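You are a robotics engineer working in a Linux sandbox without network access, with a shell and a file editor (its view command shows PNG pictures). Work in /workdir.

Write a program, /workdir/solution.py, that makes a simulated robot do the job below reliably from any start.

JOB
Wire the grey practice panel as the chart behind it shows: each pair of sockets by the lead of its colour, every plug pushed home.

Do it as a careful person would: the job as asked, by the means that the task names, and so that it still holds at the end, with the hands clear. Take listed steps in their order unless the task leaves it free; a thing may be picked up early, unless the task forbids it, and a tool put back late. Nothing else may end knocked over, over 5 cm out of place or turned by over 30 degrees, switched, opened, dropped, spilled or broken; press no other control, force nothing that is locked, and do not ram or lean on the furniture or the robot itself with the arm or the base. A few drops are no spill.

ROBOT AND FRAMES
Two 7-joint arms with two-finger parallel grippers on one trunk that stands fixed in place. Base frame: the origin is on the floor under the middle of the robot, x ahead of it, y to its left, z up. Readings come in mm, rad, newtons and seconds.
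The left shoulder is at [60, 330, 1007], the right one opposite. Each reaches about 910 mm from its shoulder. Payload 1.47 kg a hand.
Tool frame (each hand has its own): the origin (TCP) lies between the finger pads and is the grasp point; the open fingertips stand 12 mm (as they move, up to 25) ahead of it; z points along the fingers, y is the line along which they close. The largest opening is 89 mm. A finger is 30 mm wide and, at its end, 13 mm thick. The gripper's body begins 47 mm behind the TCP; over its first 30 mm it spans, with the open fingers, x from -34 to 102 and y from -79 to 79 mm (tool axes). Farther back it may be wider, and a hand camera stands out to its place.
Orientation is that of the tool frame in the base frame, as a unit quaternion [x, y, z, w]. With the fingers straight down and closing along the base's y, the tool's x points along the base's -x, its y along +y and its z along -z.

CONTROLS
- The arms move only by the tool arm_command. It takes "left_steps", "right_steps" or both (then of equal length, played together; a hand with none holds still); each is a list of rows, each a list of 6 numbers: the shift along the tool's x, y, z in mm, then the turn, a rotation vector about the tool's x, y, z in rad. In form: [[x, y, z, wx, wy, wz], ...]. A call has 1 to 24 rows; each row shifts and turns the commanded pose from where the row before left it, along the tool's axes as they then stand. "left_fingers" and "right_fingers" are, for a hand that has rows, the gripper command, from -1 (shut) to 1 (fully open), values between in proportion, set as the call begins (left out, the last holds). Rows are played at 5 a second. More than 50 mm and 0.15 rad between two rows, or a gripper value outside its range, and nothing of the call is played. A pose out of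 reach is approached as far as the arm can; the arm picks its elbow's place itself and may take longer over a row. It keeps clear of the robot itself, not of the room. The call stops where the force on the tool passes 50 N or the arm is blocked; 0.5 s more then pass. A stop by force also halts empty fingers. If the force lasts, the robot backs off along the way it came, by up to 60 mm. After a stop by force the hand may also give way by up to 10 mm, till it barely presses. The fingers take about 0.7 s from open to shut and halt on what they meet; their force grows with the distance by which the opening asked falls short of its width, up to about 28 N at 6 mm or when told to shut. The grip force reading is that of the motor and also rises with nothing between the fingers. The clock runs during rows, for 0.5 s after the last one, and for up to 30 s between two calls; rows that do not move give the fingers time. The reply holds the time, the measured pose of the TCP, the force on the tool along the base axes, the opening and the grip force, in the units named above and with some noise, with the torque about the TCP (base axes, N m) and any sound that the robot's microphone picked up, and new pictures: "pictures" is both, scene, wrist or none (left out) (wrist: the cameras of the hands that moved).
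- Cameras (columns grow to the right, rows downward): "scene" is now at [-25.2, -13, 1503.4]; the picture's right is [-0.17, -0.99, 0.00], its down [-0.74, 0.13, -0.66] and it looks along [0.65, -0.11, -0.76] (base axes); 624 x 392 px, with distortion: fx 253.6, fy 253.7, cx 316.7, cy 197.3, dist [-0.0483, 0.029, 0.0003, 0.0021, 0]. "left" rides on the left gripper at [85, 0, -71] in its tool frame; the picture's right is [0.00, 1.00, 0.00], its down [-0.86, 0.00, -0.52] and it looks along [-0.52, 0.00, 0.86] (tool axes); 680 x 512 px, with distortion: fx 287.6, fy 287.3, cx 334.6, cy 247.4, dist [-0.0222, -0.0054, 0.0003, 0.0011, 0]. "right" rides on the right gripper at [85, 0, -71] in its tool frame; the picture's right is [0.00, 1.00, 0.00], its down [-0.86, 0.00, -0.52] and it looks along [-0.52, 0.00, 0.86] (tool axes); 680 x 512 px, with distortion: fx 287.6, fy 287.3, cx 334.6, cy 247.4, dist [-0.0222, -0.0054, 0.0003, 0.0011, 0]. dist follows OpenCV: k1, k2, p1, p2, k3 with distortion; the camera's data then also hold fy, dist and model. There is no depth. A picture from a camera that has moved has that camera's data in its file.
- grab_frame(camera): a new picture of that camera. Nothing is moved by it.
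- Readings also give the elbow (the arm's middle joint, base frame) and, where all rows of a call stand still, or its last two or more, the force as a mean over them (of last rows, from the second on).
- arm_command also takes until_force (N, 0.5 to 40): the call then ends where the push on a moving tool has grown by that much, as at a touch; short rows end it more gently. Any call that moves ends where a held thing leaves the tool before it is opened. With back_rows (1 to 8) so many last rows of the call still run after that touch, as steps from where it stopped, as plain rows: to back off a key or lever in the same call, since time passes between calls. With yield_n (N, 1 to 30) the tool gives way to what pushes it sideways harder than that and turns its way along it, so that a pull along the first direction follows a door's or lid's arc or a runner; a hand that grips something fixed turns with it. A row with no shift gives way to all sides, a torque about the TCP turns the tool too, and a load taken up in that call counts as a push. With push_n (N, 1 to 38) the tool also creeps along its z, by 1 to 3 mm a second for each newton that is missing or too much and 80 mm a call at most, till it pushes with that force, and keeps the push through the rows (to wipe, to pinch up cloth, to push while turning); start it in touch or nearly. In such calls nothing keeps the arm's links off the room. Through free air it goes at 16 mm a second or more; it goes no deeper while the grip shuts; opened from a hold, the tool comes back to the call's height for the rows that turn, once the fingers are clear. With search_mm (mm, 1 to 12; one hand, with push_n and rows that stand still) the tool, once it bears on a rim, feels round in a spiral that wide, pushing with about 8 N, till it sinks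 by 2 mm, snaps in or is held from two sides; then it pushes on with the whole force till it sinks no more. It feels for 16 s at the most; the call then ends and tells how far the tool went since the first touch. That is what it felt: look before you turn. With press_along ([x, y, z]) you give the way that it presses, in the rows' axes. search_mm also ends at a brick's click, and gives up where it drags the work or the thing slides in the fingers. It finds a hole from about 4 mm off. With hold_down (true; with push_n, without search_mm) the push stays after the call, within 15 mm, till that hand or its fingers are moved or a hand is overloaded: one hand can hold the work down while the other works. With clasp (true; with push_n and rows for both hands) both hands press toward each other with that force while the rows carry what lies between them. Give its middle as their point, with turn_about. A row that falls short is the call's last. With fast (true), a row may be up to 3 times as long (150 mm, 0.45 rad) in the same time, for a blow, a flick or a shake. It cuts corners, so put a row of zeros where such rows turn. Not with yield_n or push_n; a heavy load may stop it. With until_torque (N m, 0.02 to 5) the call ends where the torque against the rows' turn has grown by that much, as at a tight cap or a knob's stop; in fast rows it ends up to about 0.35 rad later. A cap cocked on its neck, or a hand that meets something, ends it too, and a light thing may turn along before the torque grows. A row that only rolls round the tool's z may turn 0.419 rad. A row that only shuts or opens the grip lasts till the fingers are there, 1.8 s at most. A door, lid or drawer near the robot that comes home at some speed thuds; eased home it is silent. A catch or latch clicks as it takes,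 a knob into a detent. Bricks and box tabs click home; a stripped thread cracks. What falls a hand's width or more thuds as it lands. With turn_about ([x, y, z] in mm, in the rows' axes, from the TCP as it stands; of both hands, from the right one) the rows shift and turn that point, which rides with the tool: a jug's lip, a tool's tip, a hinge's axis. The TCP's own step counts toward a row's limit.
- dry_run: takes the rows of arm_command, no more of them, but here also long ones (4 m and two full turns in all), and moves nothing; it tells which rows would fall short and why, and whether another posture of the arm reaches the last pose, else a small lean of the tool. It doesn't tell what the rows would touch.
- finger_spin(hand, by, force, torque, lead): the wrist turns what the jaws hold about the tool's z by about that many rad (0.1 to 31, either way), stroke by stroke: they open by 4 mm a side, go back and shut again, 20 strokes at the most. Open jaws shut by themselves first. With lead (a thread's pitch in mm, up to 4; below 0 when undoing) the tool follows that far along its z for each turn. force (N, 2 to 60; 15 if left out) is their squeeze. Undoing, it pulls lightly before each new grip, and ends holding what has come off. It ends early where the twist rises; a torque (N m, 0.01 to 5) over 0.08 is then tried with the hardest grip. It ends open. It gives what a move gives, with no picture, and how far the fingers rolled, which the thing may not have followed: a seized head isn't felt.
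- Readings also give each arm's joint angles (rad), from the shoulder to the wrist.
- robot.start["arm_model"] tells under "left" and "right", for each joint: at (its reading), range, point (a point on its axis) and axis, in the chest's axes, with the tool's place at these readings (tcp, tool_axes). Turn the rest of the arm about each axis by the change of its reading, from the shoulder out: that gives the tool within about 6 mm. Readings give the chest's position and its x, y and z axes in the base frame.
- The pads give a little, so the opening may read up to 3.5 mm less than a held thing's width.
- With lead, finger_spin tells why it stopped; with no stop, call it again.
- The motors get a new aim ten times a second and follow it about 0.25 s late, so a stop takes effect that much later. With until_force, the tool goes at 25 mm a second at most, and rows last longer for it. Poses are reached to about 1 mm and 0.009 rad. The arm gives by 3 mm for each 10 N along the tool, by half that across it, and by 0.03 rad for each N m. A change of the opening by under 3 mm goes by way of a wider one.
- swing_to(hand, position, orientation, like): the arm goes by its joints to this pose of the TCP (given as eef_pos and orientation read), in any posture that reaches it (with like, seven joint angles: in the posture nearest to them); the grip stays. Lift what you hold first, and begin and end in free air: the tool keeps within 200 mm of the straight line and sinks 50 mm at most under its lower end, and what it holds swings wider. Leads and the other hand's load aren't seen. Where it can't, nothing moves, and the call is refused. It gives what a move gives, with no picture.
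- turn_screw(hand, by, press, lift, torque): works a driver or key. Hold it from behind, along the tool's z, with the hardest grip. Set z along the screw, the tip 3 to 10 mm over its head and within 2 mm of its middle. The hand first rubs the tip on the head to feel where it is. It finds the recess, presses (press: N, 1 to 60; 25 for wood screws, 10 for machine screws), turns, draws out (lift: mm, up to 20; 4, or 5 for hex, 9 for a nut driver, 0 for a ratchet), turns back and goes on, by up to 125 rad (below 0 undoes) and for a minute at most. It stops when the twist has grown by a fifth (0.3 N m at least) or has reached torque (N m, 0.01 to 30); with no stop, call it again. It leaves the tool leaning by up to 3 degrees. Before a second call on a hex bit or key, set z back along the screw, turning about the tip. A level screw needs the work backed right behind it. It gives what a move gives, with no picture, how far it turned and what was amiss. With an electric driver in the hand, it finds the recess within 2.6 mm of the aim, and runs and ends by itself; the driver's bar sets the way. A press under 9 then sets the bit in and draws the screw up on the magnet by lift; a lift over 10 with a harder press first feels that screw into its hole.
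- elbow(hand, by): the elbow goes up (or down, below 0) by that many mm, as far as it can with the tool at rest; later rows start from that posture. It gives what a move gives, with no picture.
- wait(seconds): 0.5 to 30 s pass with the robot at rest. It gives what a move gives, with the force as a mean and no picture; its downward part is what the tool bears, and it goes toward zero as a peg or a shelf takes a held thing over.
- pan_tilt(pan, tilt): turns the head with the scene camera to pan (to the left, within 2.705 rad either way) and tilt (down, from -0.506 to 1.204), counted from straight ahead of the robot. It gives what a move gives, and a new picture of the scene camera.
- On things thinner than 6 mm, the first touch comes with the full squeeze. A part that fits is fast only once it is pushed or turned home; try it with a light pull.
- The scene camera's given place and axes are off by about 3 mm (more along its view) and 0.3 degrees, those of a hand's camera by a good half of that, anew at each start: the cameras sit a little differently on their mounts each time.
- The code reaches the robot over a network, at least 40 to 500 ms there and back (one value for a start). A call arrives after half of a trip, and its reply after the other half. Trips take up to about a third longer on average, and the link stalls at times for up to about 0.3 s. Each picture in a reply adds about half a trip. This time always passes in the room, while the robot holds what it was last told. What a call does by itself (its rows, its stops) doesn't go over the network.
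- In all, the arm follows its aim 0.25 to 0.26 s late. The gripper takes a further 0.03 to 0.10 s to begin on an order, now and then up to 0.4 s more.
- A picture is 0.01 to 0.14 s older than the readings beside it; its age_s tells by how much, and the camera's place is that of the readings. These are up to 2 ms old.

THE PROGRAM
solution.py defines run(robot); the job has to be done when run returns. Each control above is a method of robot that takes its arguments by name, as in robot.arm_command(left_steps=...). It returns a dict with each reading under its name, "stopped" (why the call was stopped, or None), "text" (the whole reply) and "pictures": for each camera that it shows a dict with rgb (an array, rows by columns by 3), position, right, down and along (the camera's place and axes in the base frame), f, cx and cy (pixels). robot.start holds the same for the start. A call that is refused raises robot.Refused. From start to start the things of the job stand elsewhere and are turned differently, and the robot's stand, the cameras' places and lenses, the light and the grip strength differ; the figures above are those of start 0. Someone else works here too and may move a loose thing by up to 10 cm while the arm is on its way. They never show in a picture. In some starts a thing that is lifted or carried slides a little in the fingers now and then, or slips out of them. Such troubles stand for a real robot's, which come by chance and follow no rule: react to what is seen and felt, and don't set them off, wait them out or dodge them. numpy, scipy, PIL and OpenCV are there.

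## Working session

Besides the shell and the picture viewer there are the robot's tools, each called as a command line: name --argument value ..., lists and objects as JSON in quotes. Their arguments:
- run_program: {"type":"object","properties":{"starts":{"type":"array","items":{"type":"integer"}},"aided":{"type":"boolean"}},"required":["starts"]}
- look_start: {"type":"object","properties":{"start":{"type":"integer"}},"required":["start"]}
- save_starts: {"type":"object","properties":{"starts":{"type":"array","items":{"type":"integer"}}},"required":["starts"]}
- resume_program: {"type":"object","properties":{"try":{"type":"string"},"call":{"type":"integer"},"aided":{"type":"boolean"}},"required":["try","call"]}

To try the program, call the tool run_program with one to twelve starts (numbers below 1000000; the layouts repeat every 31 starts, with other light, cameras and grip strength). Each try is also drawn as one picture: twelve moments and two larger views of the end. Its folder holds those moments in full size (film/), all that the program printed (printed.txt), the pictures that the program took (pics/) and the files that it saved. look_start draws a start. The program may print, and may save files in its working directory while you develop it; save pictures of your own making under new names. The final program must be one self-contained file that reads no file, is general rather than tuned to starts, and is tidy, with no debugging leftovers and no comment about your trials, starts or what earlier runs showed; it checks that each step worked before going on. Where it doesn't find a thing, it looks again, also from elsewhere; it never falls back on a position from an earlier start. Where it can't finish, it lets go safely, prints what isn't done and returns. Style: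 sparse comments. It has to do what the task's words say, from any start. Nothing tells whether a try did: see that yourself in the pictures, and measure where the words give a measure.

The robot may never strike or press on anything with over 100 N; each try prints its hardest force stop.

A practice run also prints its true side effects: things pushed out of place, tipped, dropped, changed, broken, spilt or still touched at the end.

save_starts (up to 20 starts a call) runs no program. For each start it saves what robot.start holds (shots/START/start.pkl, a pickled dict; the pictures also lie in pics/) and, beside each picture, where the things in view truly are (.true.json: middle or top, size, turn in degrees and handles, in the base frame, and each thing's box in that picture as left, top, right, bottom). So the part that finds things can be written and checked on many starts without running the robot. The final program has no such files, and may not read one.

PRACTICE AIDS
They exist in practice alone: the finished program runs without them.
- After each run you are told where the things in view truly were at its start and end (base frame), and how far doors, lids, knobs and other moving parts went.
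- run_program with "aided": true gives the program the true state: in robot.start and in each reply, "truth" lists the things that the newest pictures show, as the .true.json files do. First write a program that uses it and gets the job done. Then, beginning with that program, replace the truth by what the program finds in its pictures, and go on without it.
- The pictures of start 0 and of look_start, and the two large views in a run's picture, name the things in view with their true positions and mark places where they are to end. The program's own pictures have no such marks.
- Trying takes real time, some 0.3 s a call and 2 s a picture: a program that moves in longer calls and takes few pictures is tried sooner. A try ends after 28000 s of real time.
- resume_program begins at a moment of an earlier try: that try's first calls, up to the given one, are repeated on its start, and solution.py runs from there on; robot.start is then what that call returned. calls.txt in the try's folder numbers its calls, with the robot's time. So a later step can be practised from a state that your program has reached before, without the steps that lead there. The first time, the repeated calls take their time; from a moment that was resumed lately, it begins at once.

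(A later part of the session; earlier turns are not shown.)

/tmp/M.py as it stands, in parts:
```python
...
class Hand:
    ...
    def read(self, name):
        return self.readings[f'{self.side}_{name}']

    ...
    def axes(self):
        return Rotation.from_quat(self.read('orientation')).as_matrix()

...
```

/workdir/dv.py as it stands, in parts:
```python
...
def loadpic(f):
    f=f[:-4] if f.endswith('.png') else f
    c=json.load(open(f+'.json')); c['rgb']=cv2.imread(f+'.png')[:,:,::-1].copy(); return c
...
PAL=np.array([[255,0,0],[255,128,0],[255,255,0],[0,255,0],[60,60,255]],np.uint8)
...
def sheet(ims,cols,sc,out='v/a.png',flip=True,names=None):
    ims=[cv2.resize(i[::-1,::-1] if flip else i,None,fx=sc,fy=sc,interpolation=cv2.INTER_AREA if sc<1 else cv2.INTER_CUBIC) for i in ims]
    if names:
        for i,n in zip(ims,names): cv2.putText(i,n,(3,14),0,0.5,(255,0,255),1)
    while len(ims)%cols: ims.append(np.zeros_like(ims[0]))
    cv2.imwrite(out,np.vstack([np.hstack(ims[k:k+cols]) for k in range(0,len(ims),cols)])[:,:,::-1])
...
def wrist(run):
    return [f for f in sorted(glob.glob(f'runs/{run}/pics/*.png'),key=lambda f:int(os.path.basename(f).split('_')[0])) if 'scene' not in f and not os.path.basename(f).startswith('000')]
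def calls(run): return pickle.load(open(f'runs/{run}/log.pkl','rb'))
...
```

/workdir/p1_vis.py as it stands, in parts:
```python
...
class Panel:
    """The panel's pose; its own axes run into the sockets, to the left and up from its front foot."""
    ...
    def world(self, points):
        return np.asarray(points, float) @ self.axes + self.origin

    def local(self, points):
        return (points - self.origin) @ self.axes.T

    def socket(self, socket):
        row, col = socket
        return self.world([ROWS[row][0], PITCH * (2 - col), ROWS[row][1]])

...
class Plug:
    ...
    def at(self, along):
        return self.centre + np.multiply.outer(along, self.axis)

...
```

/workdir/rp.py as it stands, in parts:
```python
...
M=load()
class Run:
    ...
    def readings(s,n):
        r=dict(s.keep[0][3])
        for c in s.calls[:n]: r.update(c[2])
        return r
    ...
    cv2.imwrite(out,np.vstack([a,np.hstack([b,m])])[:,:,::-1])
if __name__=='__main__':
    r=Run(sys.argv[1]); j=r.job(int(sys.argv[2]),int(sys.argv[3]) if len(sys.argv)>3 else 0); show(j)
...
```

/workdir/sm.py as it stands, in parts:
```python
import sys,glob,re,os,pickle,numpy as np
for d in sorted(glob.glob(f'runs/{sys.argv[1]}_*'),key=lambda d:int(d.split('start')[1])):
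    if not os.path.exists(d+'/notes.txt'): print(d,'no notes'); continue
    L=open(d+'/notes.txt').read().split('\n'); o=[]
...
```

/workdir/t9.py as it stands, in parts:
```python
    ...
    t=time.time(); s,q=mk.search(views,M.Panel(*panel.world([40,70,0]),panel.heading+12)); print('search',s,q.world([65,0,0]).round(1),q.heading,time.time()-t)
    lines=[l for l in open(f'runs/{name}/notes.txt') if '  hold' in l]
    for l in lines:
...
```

```bash
cd /workdir && cat > t13.py <<'EOF'
from dv import *
import re,sys
for d in sorted(glob.glob(f'runs/{sys.argv[1]}_*')):
    L=open(d+'/notes.txt').read().split('\n'); c,k=calls(d[5:]); cur=None
    for i,l in enumerate(L):
        if 'MOVE' in l: mv=l.split('MOVE')[1][:22]
        if '  side' in l: reach=l.split('reach')[1]
        if '  hold' in l:
            ps=[]
            for m in L[i+1:]:
                if 'SURVEY' in m: break
                if '  push' in m:
                    n=int(m[1:].split()[0]); ps.append('%s%s'%(m.split()[4],'S' if 'snap' in c[n-1][2]['text'] else ''))
            if len(sys.argv)>2 or len(ps)!=1 or 'S' not in ps[0]: print(d[14:],l.split(']')[0].split()[-1],mv,reach,l.split('hold')[1].replace('  ',' '),ps)
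EOF
python3 t13.py 012; grep -h mount runs/012_*/notes.txt | cut -c12-120
```

```text
0 p15  yellow (0, 1) right d  20.00  [-0.9 0.5 -0. ] tilt -0.28 score 0.74 rims 79 [ 0.2 -0.8 0. ] ['13.81', '-0.79S']
0 p39  orange (0, 3) right d  18.80  [-0.7 0.1 0.2] tilt 1.36 score 0.75 rims 47 [-0.1 -0.5 -0. ] ['14.74', '0.24S']
1 p35  orange (0, 3) right d  19.60  [-0.8 0.1 0.2] tilt 1.33 score 0.72 rims 47 [ 0.2 -0.3 0.2] ['13.94', '0.30S']
10 p81  blue (1, 3) right dir  19.40  [-0.1 0.1 -0.1] tilt -0.49 score 0.72 rims 56 [ 0.7 0.2 -0.1] ['13.62', '-0.58S']
10 p93  yellow (0, 1) right d  18.80  [-0.4 -0. -0.2] tilt -1.03 score 0.70 rims 13 [ 0.9 0.8 -0.1] ['13.51', '3.51', '3.31']
10 p132  yellow (1, 4) right d  21.30  [ 2.5 0. -0.2] tilt -2.19 score 0.67 rims 14 [ 0.7 -0.2 -0.1] ['16.54', '5.94', '5.64']
12 p54  blue (1, 3) right dir  20.19  [-0.  0.4 -0.1] tilt 0.33 score 0.66 rims 38 [-0.8 -1.4 0. ] ['15.24', '0.55S']
12 p59  orange (0, 3) right d  19.20  [1.9 0.1 0.4] tilt 0.15 score 0.62 rims 22 [-0. -2.1 0. ] ['17.09', '17.31', '17.20', '17.66', '1.46S']
2 p30  yellow (1, 4) right d  19.80  [ 2.1 -0.1 0.1] tilt 0.24 score 0.74 rims 92 [ 1.1 -0.2 0. ] ['15.90', '16.02', '4.72', '2.92']
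2 p43  green (1, 1) right di  18.81  [ 2. -0.4 0. ] tilt 2.07 score 0.53 rims 87 [ 0.1 -0.9 0.2] ['6.76', '5.96']
2 p56  blue (0, 4) left dire  21.39  [-2.3 0. -0.5] tilt -2.11 score 0.72 rims 18 [-0.5 0.8 0. ] ['12.93', '-0.10', '-1.70S']
3 p33  orange (0, 3) right d  20.50  [-0.6 1.1 0.3] tilt 0.78 score 0.72 rims 63 [ 1. -0.4 0. ] ['15.28', '-0.23S']
3 p50  orange (1, 0) right d  19.60  [-0.1 1. -0.2] tilt 0.39 score 0.70 rims 77 [ 1.1 -1.2 0. ] ['14.32', '3.01', '3.01']
3 p58  green (0, 2) right di  19.90  [ 0.3 1.6 -0.1] tilt 0.81 score 0.54 rims 55 [ 0.6 -0.2 0. ] ['14.58', '0.27S']
3 p63  green (1, 1) right di  19.40  [1.2 1.9 0.1] tilt 1.98 score 0.44 rims 61 [ 0.9 -0.8 0. ] ['2.97', '0.66S']
3 p77  blue (1, 3) right dir  20.10  [-2.6 1.5 -0.2] tilt 0.28 score 0.81 rims 58 [ 0.5 -1.  0. ] ['12.84', '12.64', '12.72', '13.15', '-2.79S']
3 p146  yellow (0, 1) right d  18.90  [0.8 1.3 0.5] tilt 0.91 score 0.75 rims 5 [1.5 0. 0. ] ['15.97', '16.48', '16.57', '16.69', '0.56S']
4 p59  yellow (0, 1) left di  19.60  [ 0.1 -0.1 -0. ] tilt 0.02 score 0.74 rims 21 [0.1 0.3 0. ] ['14.47', '-0.06S']
5 p15  red (0, 0) left direc  19.21  [-1.  1.5 -0.1] tilt -0.15 score 0.73 rims 53 [-0.7 0.9 1. ] ['15.69', '-0.28S']
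5 p38  orange (1, 0) left di  20.30  [-2.4 0.8 -0.1] tilt -0.82 score 0.76 rims 86 [0.4 0.2 1. ] ['14.13', '-1.66S']
5 p43  blue (0, 4) right dir  19.60  [-0.8 1. -0.2] tilt -0.21 score 0.77 rims 30 [-1. -0.2 1. ] ['16.39', '0.81S']
5 p61  green (0, 2) right di  19.60  [-3.1 1. -0.2] tilt -0.71 score 0.70 rims 37 [-0.4 -0.4 1. ] ['13.19', '-1.61S']
5 p66  green (1, 1) right di  21.89  [-1.4 0.9 -0.4] tilt -1.01 score 0.73 rims 38 [ 0.1 -1.8 1. ] ['13.65', '-1.12S']
5 p110  yellow (0, 1) right d  20.00  [ 0.4 0.6 -0.2] tilt -1.40 score 0.73 rims 6 [0. 0.3 1. ] ['15.37', '6.38', '6.28']
6 p34  orange (1, 0) left di  19.53  [-0.7 0.4 -0.3] tilt -1.28 score 0.71 rims 66 [ 0.8 0.3 -0. ] ['3.31', '3.02']
7 p28  yellow (0, 1) left di  19.09  [-1.8 -0. -0. ] tilt -0.30 score 0.55 rims 55 [0.4 0.1 0.1] ['12.38', '-1.66S']
7 p33  yellow (1, 4) right d  18.70  [-2. -0.7 -0. ] tilt -0.83 score 0.75 rims 97 [-0.3 -1.  0.1] ['13.65', '-0.57S']
9 p25  orange (0, 3) right d  20.20  [-0.1 0.6 -0.1] tilt -0.47 score 0.74 rims 70 [ 0.4 0. -0. ] ['3.39', '-0.11S']
9 p89  yellow (0, 1) right d  18.90  [-0.5 0.5 -0. ] tilt 0.07 score 0.71 rims 12 [ 1.  0.5 -0. ] ['13.12', '-0.57S']
9 p98  yellow (1, 4) right d  21.19  [-0.7 0.7 -0.4] tilt -3.23 score 0.73 rims 18 [-0.2 -0.4 -0. ] ['13.13', '4.54', '3.44']
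 mount right [ 2.9  0.7 -2.9] [ -9.9 -12.   -2.5] 0.11 [ 705.2 -151.8  740.6] 0.18
 mount left [ 1.1  0.4 -1.4] [-25.6 -15.1  -6.3] 0.09 [ 704.9 -152.   740. ] 0.35
 mount right [ 0.3 -2.2 -1.4] [  6.2  -9.5 -24.2] 0.11 [632.3 -12.4 740.7] -3.99
 mount left [ 1.4 -0.9 -2.9] [ 4.1 -4.7 -9.6] 0.11 [633.2 -12.2 739.8] -3.96
 mount right [-0.4 -1.3 -1.3] [-12.2   2.9  -2.3] 0.12 [677.6 -10.6 740.1] 0.10
 mount left [-1.3 -0.7 -1.8] [ -3.7 -15.2 -22.1] 0.10 [678.2 -10.4 740.1] 0.16
 mount right [-0.2  0.3 -0.9] [-8.   8.  -1.7] 0.11 [696.  -80.4 741.3] 1.04
 mount left [-1.6  0.7  1. ] [ -4.7 -15.3  -8.3] 0.08 [697.1 -80.4 740. ] 0.91
 mount right [ 1.9  0.6 -0.5] [-13.  -18.2   1. ] 0.11 [638.2 -11.8 740.8] 1.41
 mount left [-0.5  0.4  1.1] [-8.2  6.3  6.7] 0.09 [637.8 -11.3 740. ] 1.33
 mount right [-1.5  1.3 -2.8] [  2.1 -19.7 -15.5] 0.10 [ 655.7 -161.   740.1] -0.50
 mount left [-0.7  1.3  3.4] [-15.6 -22.1  -7.1] 0.09 [ 656.5 -162.1  740. ] -0.62
 mount right [-0.7  1.   2.1] [ 12.4 -18.7   8.2] 0.11 [683.9  13.9 740.1] 4.69
 mount left [-0.4 -0.6  0.9] [  4.1 -23.8  18.2] 0.09 [683.1  15.  740. ] 4.84
 mount right [ 3.4 -1.9 -2.7] [ 6.2 -7.8 -7.7] 0.09 [621.6 -26.8 740. ] 0.66
 mount left [-1.3  0.8  4.1] [  7.8 -14.9 -29.2] 0.11 [622.5 -26.4 739. ] 0.61
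 mount right [1.1 0.3 0.6] [-17.2 -12.3 -14.7] 0.09 [629.   74.3 740. ] 2.88
 mount left [ 1.4 -0.2 -0.5] [-14.1  -1.7   7.4] 0.09 [629.1  75.1 740. ] 2.83
 mount right [-0.4  0.3 -0.4] [ -8.2  -5.  -21.2] 0.08 [637.6 -41.9 740. ] 2.54
 mount left [0.5 1.1 0.1] [13.1 -6.5 -2.4] 0.11 [637.7 -41.4 739.9] 2.47
 mount right [ 2.  -0.1 -0. ] [-9.   0.9 -2.2] 0.09 [698.4 -12.2 740.2] -0.47
 mount left [-1.8 -0.1  1.3] [ 18.1 -22.6 -11.2] 0.09 [699.5 -12.2 740. ] -0.55
 mount right [-0.4 -1.7  2. ] [  4.   -8.6 -19. ] 0.09 [642.2 -96.3 740.1] 1.46
 mount left [ 1.2 -1.1 -2.1] [  1.7  11.8 -18. ] 0.08 [641.3 -97.  740. ] 1.42
```

```bash
cd /workdir && cat > t14.py <<'EOF'
from rp import *
import re,sys
np.set_printoptions(precision=1,suppress=True,linewidth=200)
rows=[]
for d in sorted(glob.glob(f'runs/{sys.argv[1]}_*')):
    r=Run(d[5:]); L=open(d+'/notes.txt').read().split('\n'); c=r.calls
    for i,l in enumerate(L):
        if 'MOVE' in l: w=l.split('MOVE')[1].split(); col=w[0]; sock=(int(w[1][1]),int(w[2][0])); side=w[3]
        if '  side' in l: reach=float(l.split('reach')[1])
        if '  hold' in l:
            n=int(l[1:].split()[0]); p=int(l.split(']')[0].split('p')[1]); rd=r.readings(n); tcp=np.array(rd[side+'_eef_pos']); R=M.Rotation.from_quat(rd[side+'_orientation']).as_matrix()
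            rec=[s for s in r.scenes if s[2]<p][-1][3]; P=M.Panel(*rec['panel']); S=P.socket(sock)
            T=[t for t in c[n-1][2]['truth'] if t['name']==col+' plug']
            if not T: continue
            t=min(T,key=lambda t:np.linalg.norm(np.array(t['centre'])-tcp)); tc=np.array(t['centre'])
            meant=tcp+R@[-M.BACK,0,reach]
            nxt=[s for s in r.scenes if s[2]>p]
            tt=None
            for cc in c[n:nxt[0][1]] if nxt else []:
                if cc[0]=='grab_frame':
                    for t2 in cc[2]['truth']:
                        if t2['name']==col+' plug' and np.linalg.norm(np.array(t2['centre'])-S+13*P.axes[0])<8: tt=np.array(t2['centre'])
            m=[m for m in L[i+1:] if '  push' in m or 'SURVEY' in m][0]
            if 'push' not in m or tt is None: continue
            n2=int(m[1:].split()[0]); ok=float(m.split()[4])<9
            tcp2=np.array(c[n2-1][2][side+'_eef_pos']); tcp1=np.array(r.readings(n2-1)[side+'_eef_pos'])
            vis=np.array(l.split('hold [')[1].split(']')[0].split(),float); rim=np.array(l.split('[')[-1].split(']')[0].split(),float)
            rows.append([ok,*(P.axes@(tc-meant)),*vis,*(P.axes@(tt-S))[1:],*rim[1:],*(P.axes@(tc-tcp+tcp1-tt))[1:],*(P.axes@(tc-tcp+tcp2-tt))[1:],t['tilt']-90])
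            if not ok: print(d[14:],p,side[0],'true-meant',np.array(rows[-1][1:4]),'vis',vis,'sock true-est',np.array(rows[-1][7:9]),'rim',rim[1:],'miss before',np.array(rows[-1][11:13]),'after',np.array(rows[-1][13:15]),t['tilt'],t['yaw'],round(P.heading))
A=np.array(rows); print(len(A))
for ok in (1,0): print(ok,A[A[:,0]==ok].mean(0),'\n ',A[A[:,0]==ok].std(0))
print('corr y',np.corrcoef(A[:,2],A[:,5])[0,1],np.std(A[:,2]),np.std(A[:,2]-A[:,5]),'sock',np.std(A[:,7]),np.std(A[:,7]-A[:,9]),'both',np.std(A[:,2]-A[:,7]),np.std(A[:,2]-A[:,7]+A[:,9]),np.std(A[:,2]-A[:,7]+A[:,9]-A[:,5]))
print('ok |y|',np.sort(np.abs(A[A[:,0]==1,11]))[-10:],'z',np.sort(A[A[:,0]==1,12])[[0,1,2,3,4,-5,-4,-3,-2,-1]])
EOF
python3 t14.py 012
```

```text
0 15 r true-meant [-1.5  0.1 -0.1] vis [-0.9  0.5 -0. ] sock true-est [-0.8 -0. ] rim [-0.8  0. ] miss before [ 0.1 -1. ] after [ 0.2 -0.9] 90 -90.0 0
0 39 r true-meant [-1.   0.3  0.4] vis [-0.7  0.1  0.2] sock true-est [-0.6 -0. ] rim [-0.5 -0. ] miss before [1.1 0. ] after [-0.3 -0.3] 90 -90.0 0
1 35 r true-meant [ 0.9 -0.  -0.1] vis [-0.8  0.1  0.2] sock true-est [-0.5  0.2] rim [-0.3  0.2] miss before [0.5 0. ] after [ 0.3 -0.3] 90 -94.0 -4
10 81 r true-meant [1.1 0.3 0.1] vis [-0.1  0.1 -0.1] sock true-est [ 0.7 -0.1] rim [ 0.2 -0.1] miss before [0.1 0. ] after [ 0.3 -0.4] 90 90.0 0
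10 93 r true-meant [-0.1  0.3  0.5] vis [-0.4 -0.  -0.2] sock true-est [-0.2 -0.1] rim [ 0.8 -0.1] miss before [1. 0.] after [ 1.2 -0.4] 87 -89.0 0
10 132 r true-meant [ 1.9 -0.6  0.7] vis [ 2.5  0.  -0.2] sock true-est [ 0.6 -0.1] rim [-0.2 -0.1] miss before [-1.  1.] after [-0.6  0.1] 84 -85.0 0
12 54 r true-meant [ 0.7 -0.4  0.4] vis [-0.   0.4 -0.1] sock true-est [-1.9  0. ] rim [-1.4  0. ] miss before [0.5 0. ] after [ 0.2 -0.5] 90 -89.0 1
12 59 r true-meant [ 1.3 -0.1  1. ] vis [1.9 0.1 0.4] sock true-est [-2.4  0. ] rim [-2.1  0. ] miss before [2.4 1. ] after [3.4 0.2] 90 -89.0 1
2 30 r true-meant [ 0.5 -0.1  0.7] vis [ 2.1 -0.1  0.1] sock true-est [ 0.7 -1. ] rim [-0.2  0. ] miss before [-1.5  2. ] after [0.5 3.4] 93 -88.0 1
2 56 l true-meant [-2.3 -0.2 -0.3] vis [-2.3  0.  -0.5] sock true-est [0.9 0. ] rim [0.8 0. ] miss before [-1.4  0. ] after [-1.5 -0.2] 88 -89.0 1
3 33 r true-meant [ 1.8 -0.1 -0.5] vis [-0.6  1.1  0.3] sock true-est [-2.1  0. ] rim [-0.4  0. ] miss before [ 1.8 -1. ] after [ 1.4 -2.1] 90 -90.0 0
3 50 r true-meant [0.8 0.1 0. ] vis [-0.1  1.  -0.2] sock true-est [-1.9  0. ] rim [-1.2  0. ] miss before [ 1.6 -0.2] after [1.6 0.1] 88 -91.0 0
3 58 r true-meant [ 1.7  0.2 -0.4] vis [ 0.3  1.6 -0.1] sock true-est [-1.9  0. ] rim [-0.2  0. ] miss before [1.8 0. ] after [ 1.6 -0.9] 90 -91.0 0
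3 77 r true-meant [-1.3  0.1 -0.2] vis [-2.6  1.5 -0.2] sock true-est [-3.1  0. ] rim [-1.  0.] miss before [2.8 0. ] after [ 3.8 -0.6] 91 -91.0 0
3 146 r true-meant [ 2.9  0.2 -0. ] vis [0.8 1.3 0.5] sock true-est [-2.  0.] rim [0. 0.] miss before [1.8 0. ] after [ 2.5 -0.8] 90 -90.0 -1
4 59 l true-meant [ 0.4 -0.1  0.3] vis [ 0.1 -0.1 -0. ] sock true-est [0.1 0. ] rim [0.3 0. ] miss before [-1.1  0. ] after [-1.2 -0.2] 90 -86.0 5
5 15 l true-meant [ 1.3  0.2 -0.4] vis [-1.   1.5 -0.1] sock true-est [-1.  1.] rim [0.9 1. ] miss before [ 2.7 -1.4] after [ 2.2 -2.2] 91 -89.0 1
5 38 l true-meant [ 0.6 -0.1  0.2] vis [-2.4  0.8 -0.1] sock true-est [-1.8  1. ] rim [0.2 1. ] miss before [ 2.  -0.9] after [ 1.6 -1.6] 90 -90.0 1
5 43 r true-meant [1.1 0.4 0.2] vis [-0.8  1.  -0.2] sock true-est [-0.9  1. ] rim [-0.2  1. ] miss before [ 1.3 -1. ] after [ 1.6 -1.1] 90 -89.0 1
5 61 r true-meant [-0.3 -0.1 -0.1] vis [-3.1  1.  -0.2] sock true-est [-1.7  1. ] rim [-0.4  1. ] miss before [ 2.3 -1. ] after [ 1.2 -0.5] 90 -89.0 1
5 66 r true-meant [-0.2  0.  -0.3] vis [-1.4  0.9 -0.4] sock true-est [-2.7  1. ] rim [-1.8  1. ] miss before [ 1.3 -1.6] after [ 1.7 -0.9] 90 -89.0 1
5 110 r true-meant [0.6 0.3 1.8] vis [ 0.4  0.6 -0.2] sock true-est [-0.8  1. ] rim [0.3 1. ] miss before [1.2 1. ] after [ 1.9 -0.4] 85 -89.0 1
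7 28 l true-meant [-1.2 -0.1  0.5] vis [-1.8 -0.  -0. ] sock true-est [-0.4  0.1] rim [0.1 0.1] miss before [0. 0.] after [-0.5  0. ] 90 -88.0 2
7 33 r true-meant [ 0.  -0.1 -0.6] vis [-2.  -0.7 -0. ] sock true-est [-0.4  0.1] rim [-1.   0.1] miss before [ 0. -1.] after [-0.2 -0.9] 90 -88.0 3
9 89 r true-meant [-0.6 -0.3  0.1] vis [-0.5  0.5 -0. ] sock true-est [-0.5 -0. ] rim [ 0.5 -0. ] miss before [0.6 0. ] after [ 0.1 -0.5] 90 -88.0 1
9 98 r true-meant [-2.3 -0.1  1.6] vis [-0.7  0.7 -0.4] sock true-est [-1.3 -0. ] rim [-0.4 -0. ] miss before [0.5 2. ] after [0.5 1.9] 85 98.0 1
117
1 [ 1.   0.2 -0.1  0.1 -0.5  0.2 -0.1 -0.4  0.  -0.1  0.1  0.2  0.1 -0.   0.   0.3] 
  [0.  1.  0.3 0.4 1.2 0.5 0.1 0.8 0.3 0.8 0.2 0.8 0.5 0.4 0.5 0.9]
0 [ 0.   0.3  0.   0.2 -0.5  0.5 -0.1 -1.   0.2 -0.3  0.2  0.9 -0.1  0.9 -0.4 -0.7] 
  [0.  1.3 0.2 0.6 1.4 0.6 0.2 1.1 0.5 0.8 0.4 1.2 0.9 1.3 1.1 2. ]
corr y 0.12111715769260138 0.2717055979348066 0.585075342106564 sock 0.9405362374308405 0.7096171393977275 both 0.9978076039459914 0.7595514981330519 0.4690928573296013
ok |y| [1.5 1.6 1.8 1.8 1.8 2.1 2.1 2.3 2.3 2.5] z [-1.  -1.  -1.  -1.  -1.   1.   1.   1.   1.   1.1]
```

```bash
cd /workdir && cat > nt.sh <<'EOF'
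#!/bin/bash
# nt.sh run p0 p1 [all]
awk -v a=$2 -v b=$3 '{split($3,q,/[p\]]/); if (q[2]+0>=a && q[2]+0<=b) print}' runs/$1/notes.txt | grep -v -e ' dry .* every row' -e likeness | sed -e "s/{'until_force': \([0-9.]*\)}/uf\1/" -e 's/stopped in row \([0-9]*\) ([a-z]* hand): the force on the tool changed.*/STOP r\1/' -e 's/  */ /g' -e 's/ t[0-9]* p/ p/' | (if [ -z "$4" ]; then awk '!/ mv / || /STOP|stopped|heard/'; else cat; fi) | cut -c1-230
EOF
chmod +x nt.sh; ./nt.sh 012_start5 120 128 all; python3 rp.py 012_start5 120 1
```

```text
[485 p120] SURVEY [622.3 -26.5 739. ] 0.64 seated 00:-0.2/-0.6/0.75 12:0.1/-1.4/0.65 03:-0.3/-1.6/0.62 10:0.0/-1.2/0.70 01:0.1/-0.1/0.63 02:-0.6/-0.5/0.49 11:0.1/-1.3/0.81 04:-0.3/-1.1/0.83 13:0.1/-1.6/0.71
[485 p120] loose y(-83,100,7.1 h51 t-1 0.82)
[486 p120] MOVE yellow (1, 4) left shift cable 1.12 [-147.1 32.4 24.5] yaw 1
[487 p120] mv l [409.9 3.5 930. ] 1 err [ 1.7 -0.5 1. ] 0.4 F [-0.5 -0.5 -0.2] w 19.90 
[488 p120] mv l [409.9 3.5 858. ] 1 err [-0.2 -0.3 -0.5] -0.2 F [-0. -0.1 -0.2] w 19.90 
[489 p121] closer [ 4.6 1. -1.2] turn 24.01 pitch 0.00 cost 0.22 0.34 entry [0. 0. 0.] exit [0. 0. 1.] z 781.84 None
[491 p121] mv l [414.5 4.4 930. ] 25 err [-0.4 0.3 -0.1] -0.1 F [0. 0.2 0. ] w 19.90 
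[492 p121] mv l [414.5 4.4 858. ] 25 err [-0.7 -0.2 0.2] 0.2 F [ 0.3 -0.1 -0.4] w 19.90 
[493 p122] closer [-0.5 0.2 -0.1] turn -1.27 pitch 0.00 cost 0.34 0.34 entry [0. 0. 0.] exit [0. 0. 1.] z 781.72 None
[494 p122] mv l [414. 4.6 798.7] 24 err [-1. -0.2 -0.1] -0.3 F [-0.5 -0.5 0.2] w 19.90 uf4.0 
[495 p122] mv l [414. 4.6 798.7] 24 err [ 1.2 0.1 -0.1] -0.3 F [-0.5 -0.4 0.7] w 19.90 uf4.0 
[496 p122] mv l [414. 4.6 798.7] 24 err [ 0.1 -0.2 -0. ] 0.2 F [-0.7 -0.6 0.2] w 19.90 uf4.0 
[497 p122] mv l [414. 4.6 781.7] 24 err [-0.5 -0.1 0.3] 0.2 F [-0. 0.1 0.1] w 19.90 uf4.0 
[498 p122] width 2.60
[498 p122] spot [-165.8 48.2 1. ] 24.37
[499 p122] mv l [391.1 19.1 858. ] 24 err [ 0.2 1.2 -0.5] -0.4 F [-0.7 -0.3 -0.7] w 2.60 uf6.0 
[500 p122] mv l [391.1 19.1 766. ] 24 err [ 1.3 -0.7 4.5] 0.0 F [-0.3 -0.2 2.2] w 2.60 uf4.0 STOP r3
[502 p122] mv l [392.4 18.4 815.6] 24 err [-0.8 -0.5 -0.5] 0.0 F [ 0.2 0.5 -0.5] w 19.30 uf4.0 
[503 p122] mv l [391.6 17.9 940. ] 24 err [ 4.5 2.2 -4.2] 0.3 F [ 11.4 -0.1 -12.3] w 19.10 
[504 p122] mv l [407.9 -78.8 959. ] 1 err [-0.6 2.5 -1.7] -0.1 F [ 6. 5.2 -9.4] w 1.90 
[506 p123] mv l [405.7 121.2 959. ] 1 err [-2. -5.2 -0.3] 0.1 F [ 5.8 -5.9 -10.6] w 1.90 
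[508 p124] mv l [511.8 22.4 959. ] 1 err [-2.9 0.9 2.2] 0.0 F [ 0.2 0.2 -0.1] w 1.90 
[509 p125] SURVEY [606.3 -33. 739. ] 6.33 seated 00:0.0/-2.2/0.83 12:0.1/-0.7/0.53 03:-0.2/-0.8/0.70 10:-0.1/0.2/0.63 01:-0.5/0.0/0.00 02:-0.0/-0.9/0.61 11:0.2/-2.1/0.70 04:-0.1/-1.1/0.85 13:0.3/-1.7/0.63
[509 p125] loose 
[510 p125] mv l [ 330. 400. 1030.] 0 err [ 0.7 -1.8 -3.6] 0.1 F [ 2.2 -3.2 -11.1] w 1.90 
[511 p125] mv r [ 422.4 -325.1 959. ] 6 err [-0. -0.8 -0.2] 0.0 F [ 0.8 -0.1 -0.3] w 0.00 
[513 p126] mv r [ 400.4 -126.3 959. ] 6 err [ 0. 0.8 -0.5] 0.1 F [-0. 0.4 -0.1] w 0.00 
[515 p127] mv r [ 515.7 -214.1 959. ] 6 err [ 1. -1. 1.] -0.1 F [ 0.2 -0.3 -0.1] w 0.00 
[516 p128] SURVEY [606.3 -33. 739. ] 6.33 seated 
[516 p128] loose 
[517 p128] mv r [ 334.1 -163.8 959. ] 6 err [ 0.2 0.1 -0.7] -0.3 F [-0.7 -0.1 0.2] w 0.00 
yellow [-83.2 100.3   7.1] h51 t-2 s0.85 cost 1.02
1.13 yellow left False False [-131.   44.   20.]
1.18 yellow right False False [-131.   44.   20.]
1.18 yellow right True True [-89.  94.   7.]
1.29 yellow left False False [-142.   33.   23.]
1.32 yellow right False False [-131.   44.   20.]
1.34 yellow right False False [-142.   33.   23.]
```

View /workdir/v/a.png

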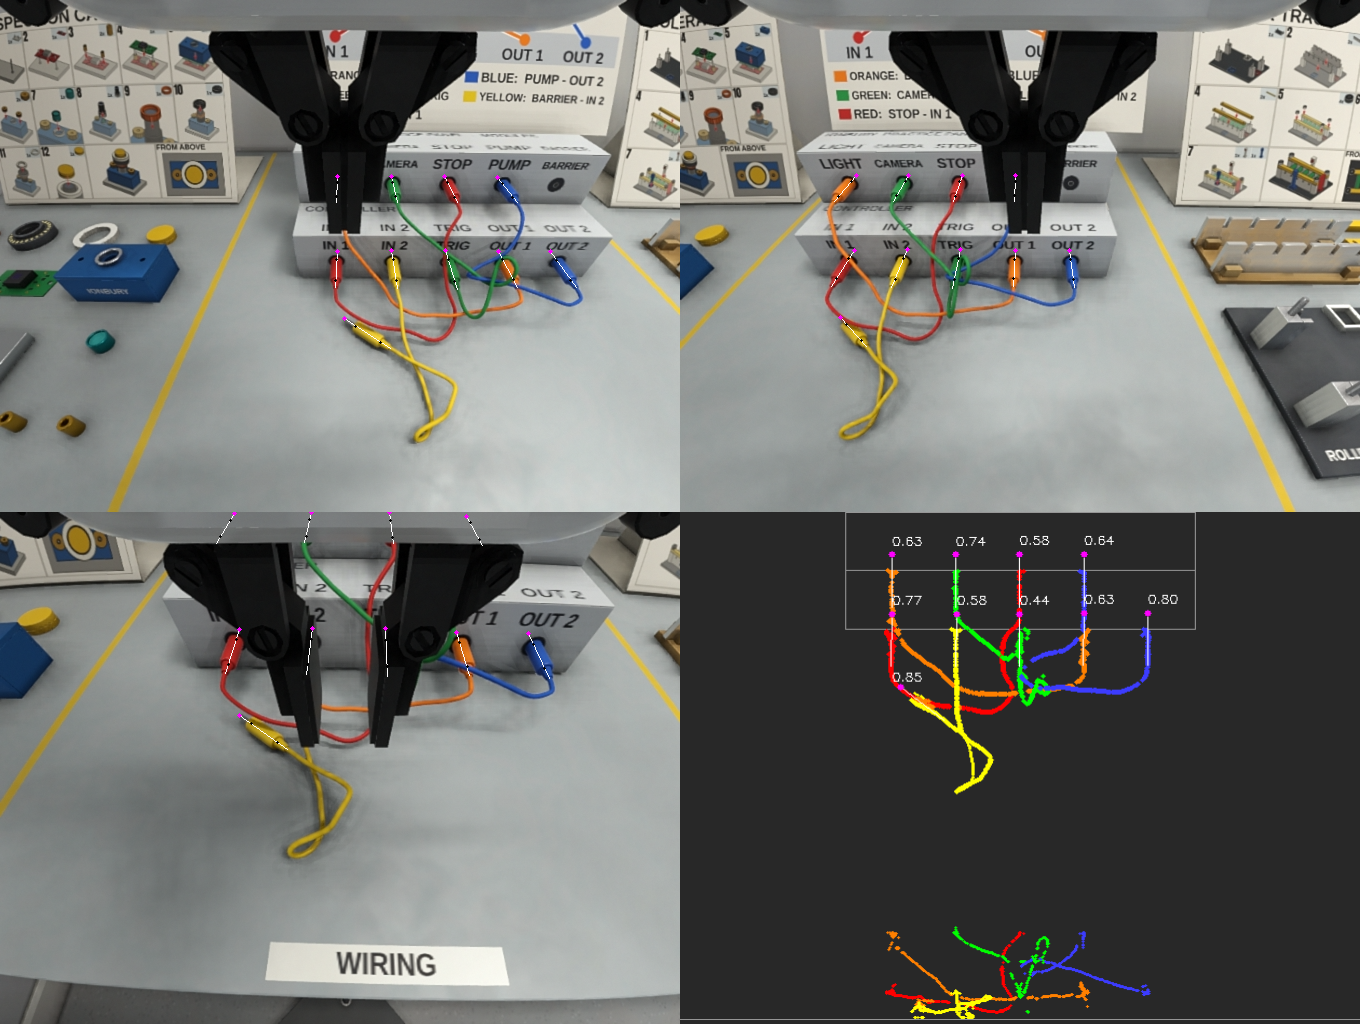

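```bash
cd /workdir && cat > pv.py <<'EOF'
import sys
from dv import *
w=wrist(sys.argv[1]); ps=[int(a) for a in sys.argv[4:]]
sheet([loadpic(w[p-1])['rgb'] for p in ps],int(sys.argv[2]),float(sys.argv[3]),names=[str(p) for p in ps])
EOF
python3 pv.py 012_start5 2 1 123 124 125 126
```

```text
(no output)
```

View /workdir/v/a.png

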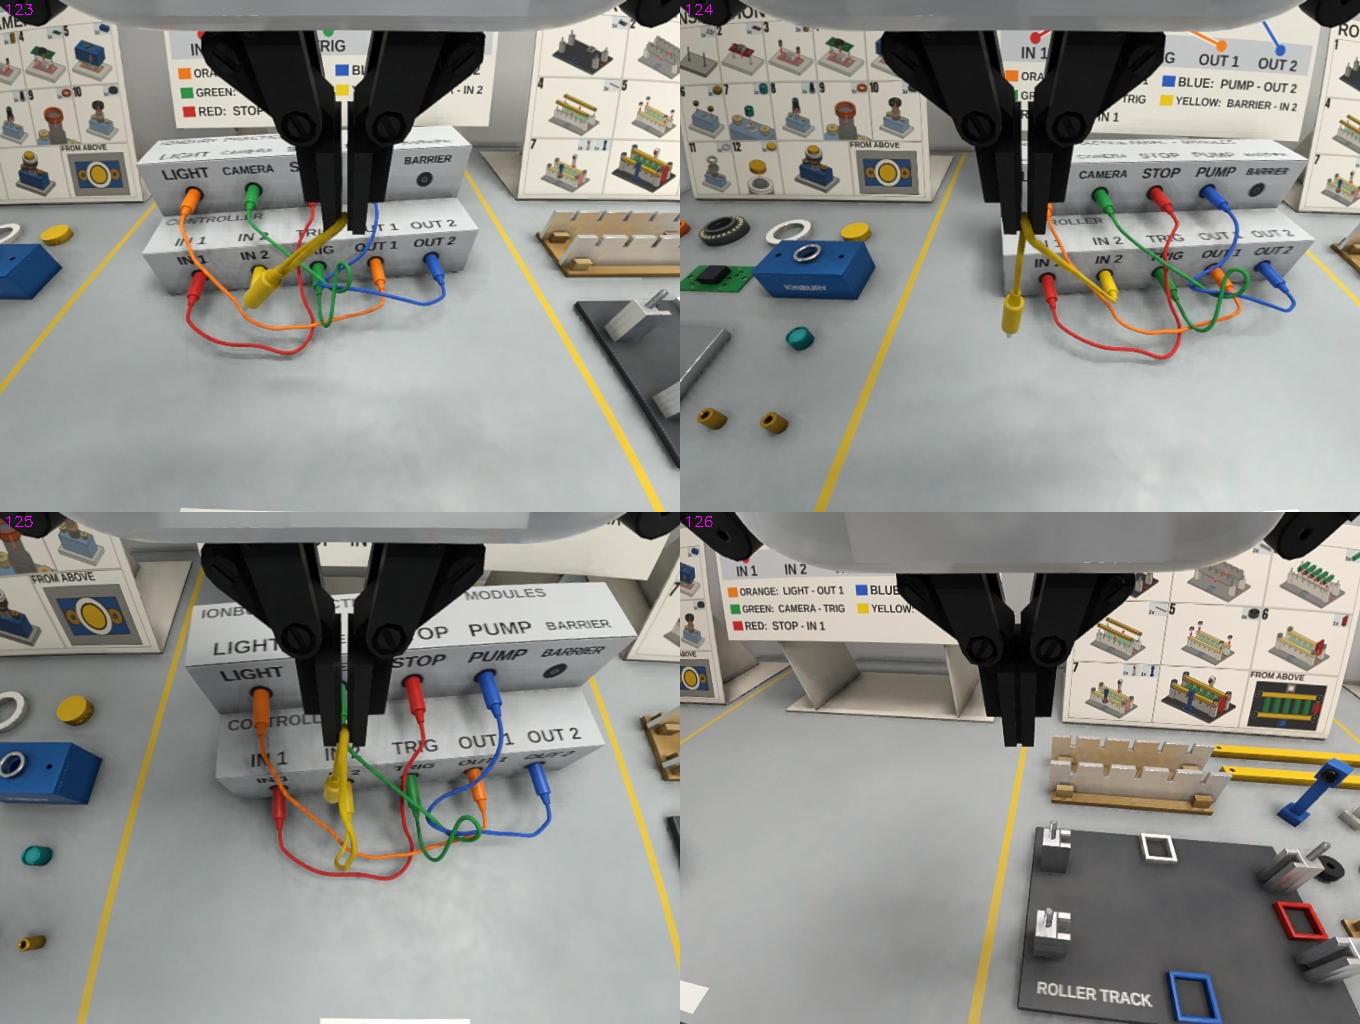

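```bash
cd /workdir && cat > mp.py <<'EOF'
import sys
from rp import *
def maps(name,ps=None,cols=4,sc=.56):
    r=Run(name); ims=[]; L=open(f'runs/{name}/notes.txt').read().split('\n')
    for _,n,p,rec in r.scenes:
        if ps and not (ps[0]<=p<=ps[1]): continue
        P=M.Panel(*rec['panel']); plugs=[M.Plug(*g) for g in rec['plugs']]
        W,H=int(620*sc),int(380*sc); im=np.full((H,W,3),40,np.uint8)
        def px(Q):
            q=P.local(np.array(Q,float)); return (int((310-q[1])*sc),int((90-q[0])*sc))
        for x0,x1 in((0,65),(65,130)): cv2.rectangle(im,px(P.world([x0,180,0])),px(P.world([x1,-180,0])),(130,130,130),1)
        for x in (-100,-200): cv2.line(im,px(P.world([x,400,0])),px(P.world([x,-400,0])),(70,70,70),1)
        pts=sorted([(q[2],k,q) for k in range(5) for q in rec['leads'][k]],key=lambda t:t[0])
        for z,k,q in pts: cv2.circle(im,px(q),0 if z<749 else 1,tuple(int(v) for v in PAL[k]),-1)
        for g in plugs:
            cv2.line(im,px(g.at(-17.)),px(g.at(11.)),tuple(int(v) for v in PAL[g.colour]),int(10*sc)); cv2.line(im,px(g.at(13.)),px(g.at(29.)),(255,255,255),1)
        nx=[l for l in L if f' p{p}] ' in l and ('MOVE' in l or 'AGAIN' in l)]
        t=''
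        if nx:
            w=nx[0].split('] ',1)[1].split(); t=' '.join(w[1:8]) if w[0]=='MOVE' else ' '.join(w[:4])
            if w[0]=='MOVE':
                q=np.array(nx[0].split('[')[2].split(']')[0].split(),float); cv2.circle(im,px(P.world(q)),8,(255,255,255),1)
        cv2.putText(im,f'{p} {t}',(2,12),0,.4,(255,255,255),1); im[:,-1]=120; im[-1]=120
        ims.append(im)
    return ims
if __name__=='__main__':
    ims=[]
    for a in sys.argv[1:]:
        n,*ps=a.split(':'); ims+=maps(n,[int(x) for x in ps] or None)
        while len(ims)%4: ims.append(np.zeros_like(ims[0]))
    sheet(ims,4,1,flip=False)
EOF
python3 mp.py 012_start2:0:90 012_start5:0:60
```

```text
(no output)
```

View /workdir/v/a.png

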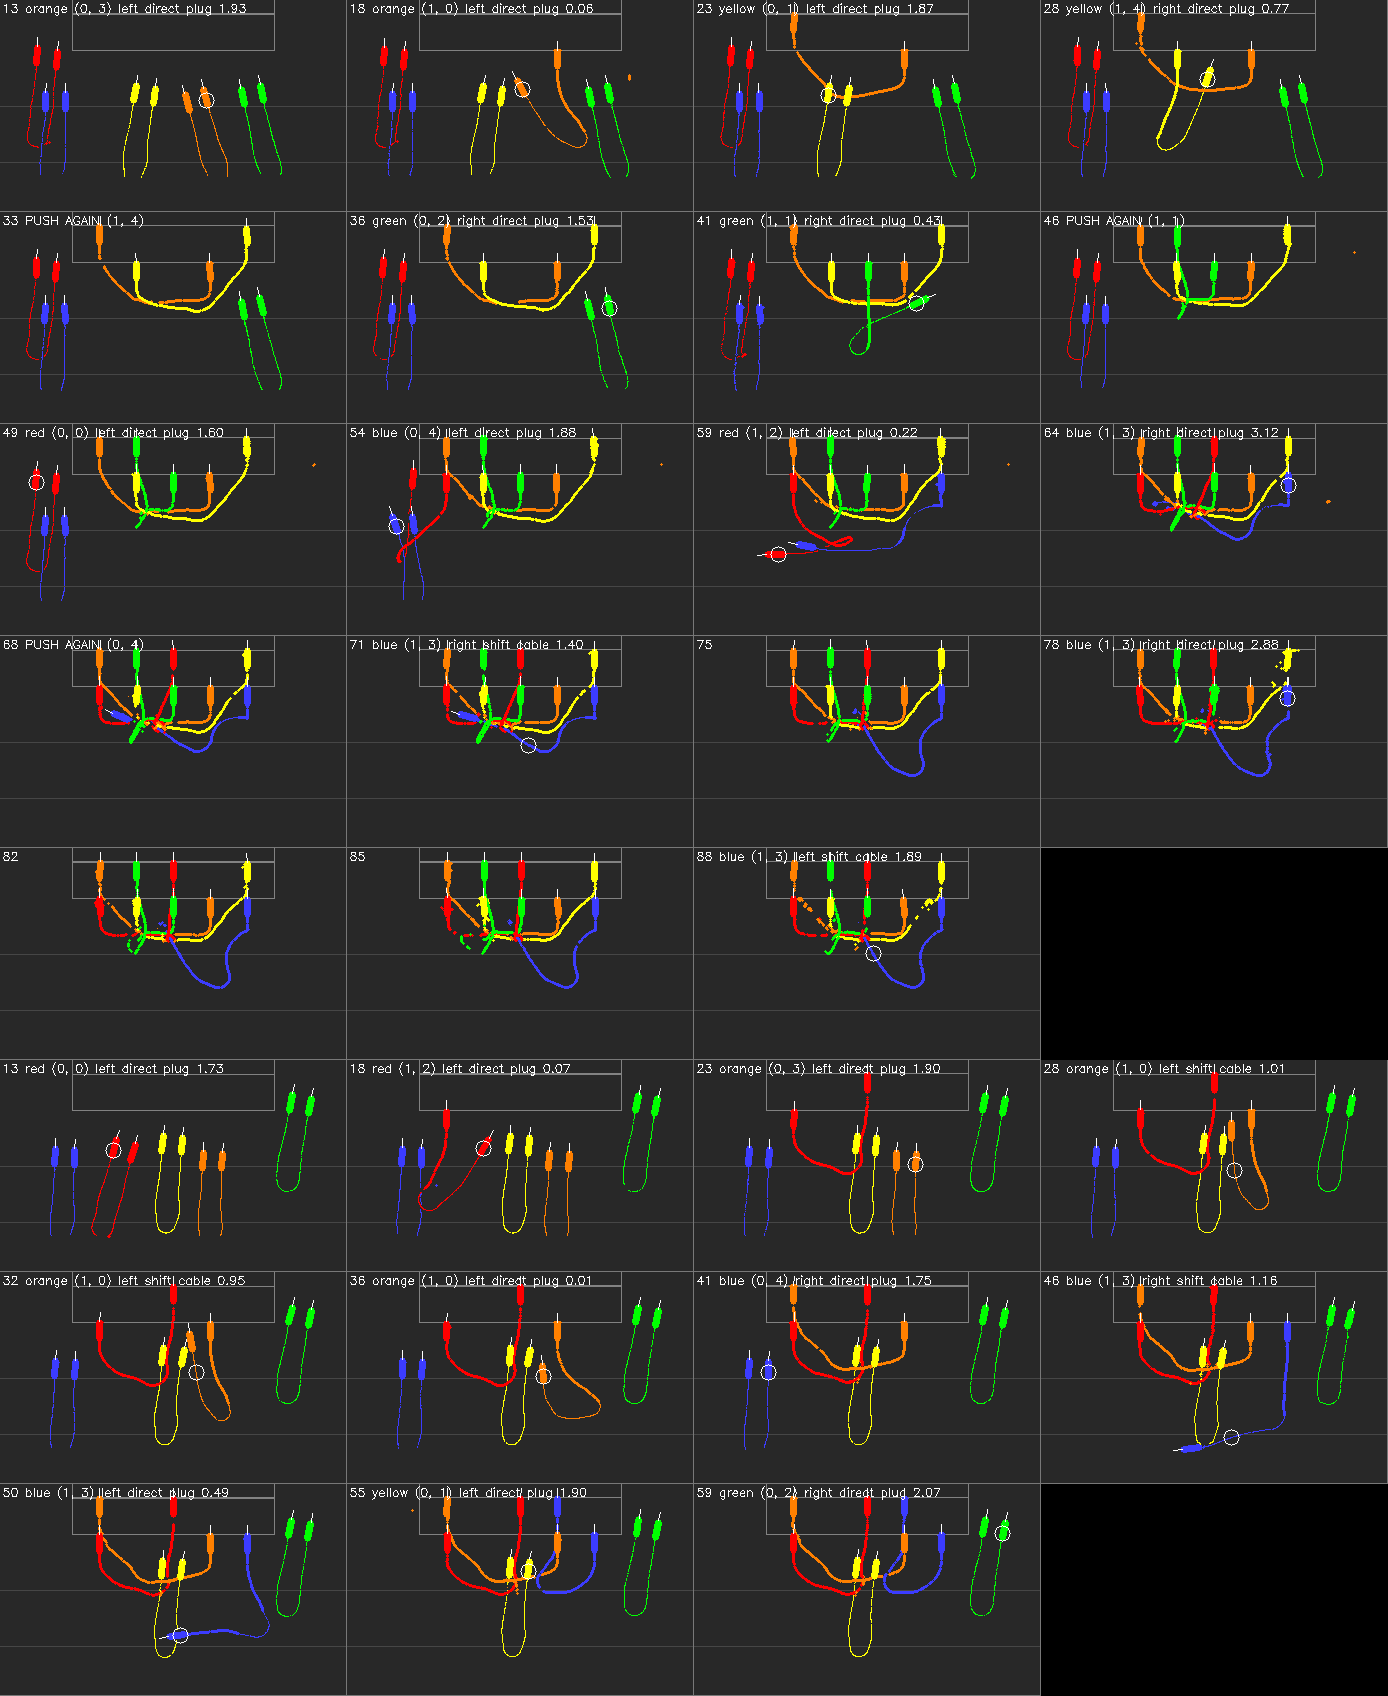

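```bash
cd /workdir && python3 mp.py 012_start0 012_start1 012_start3:0:48 && cp v/a.png v/b.png && python3 mp.py 012_start6:0:80 012_start4:0:58
```

```text
(no output)
```

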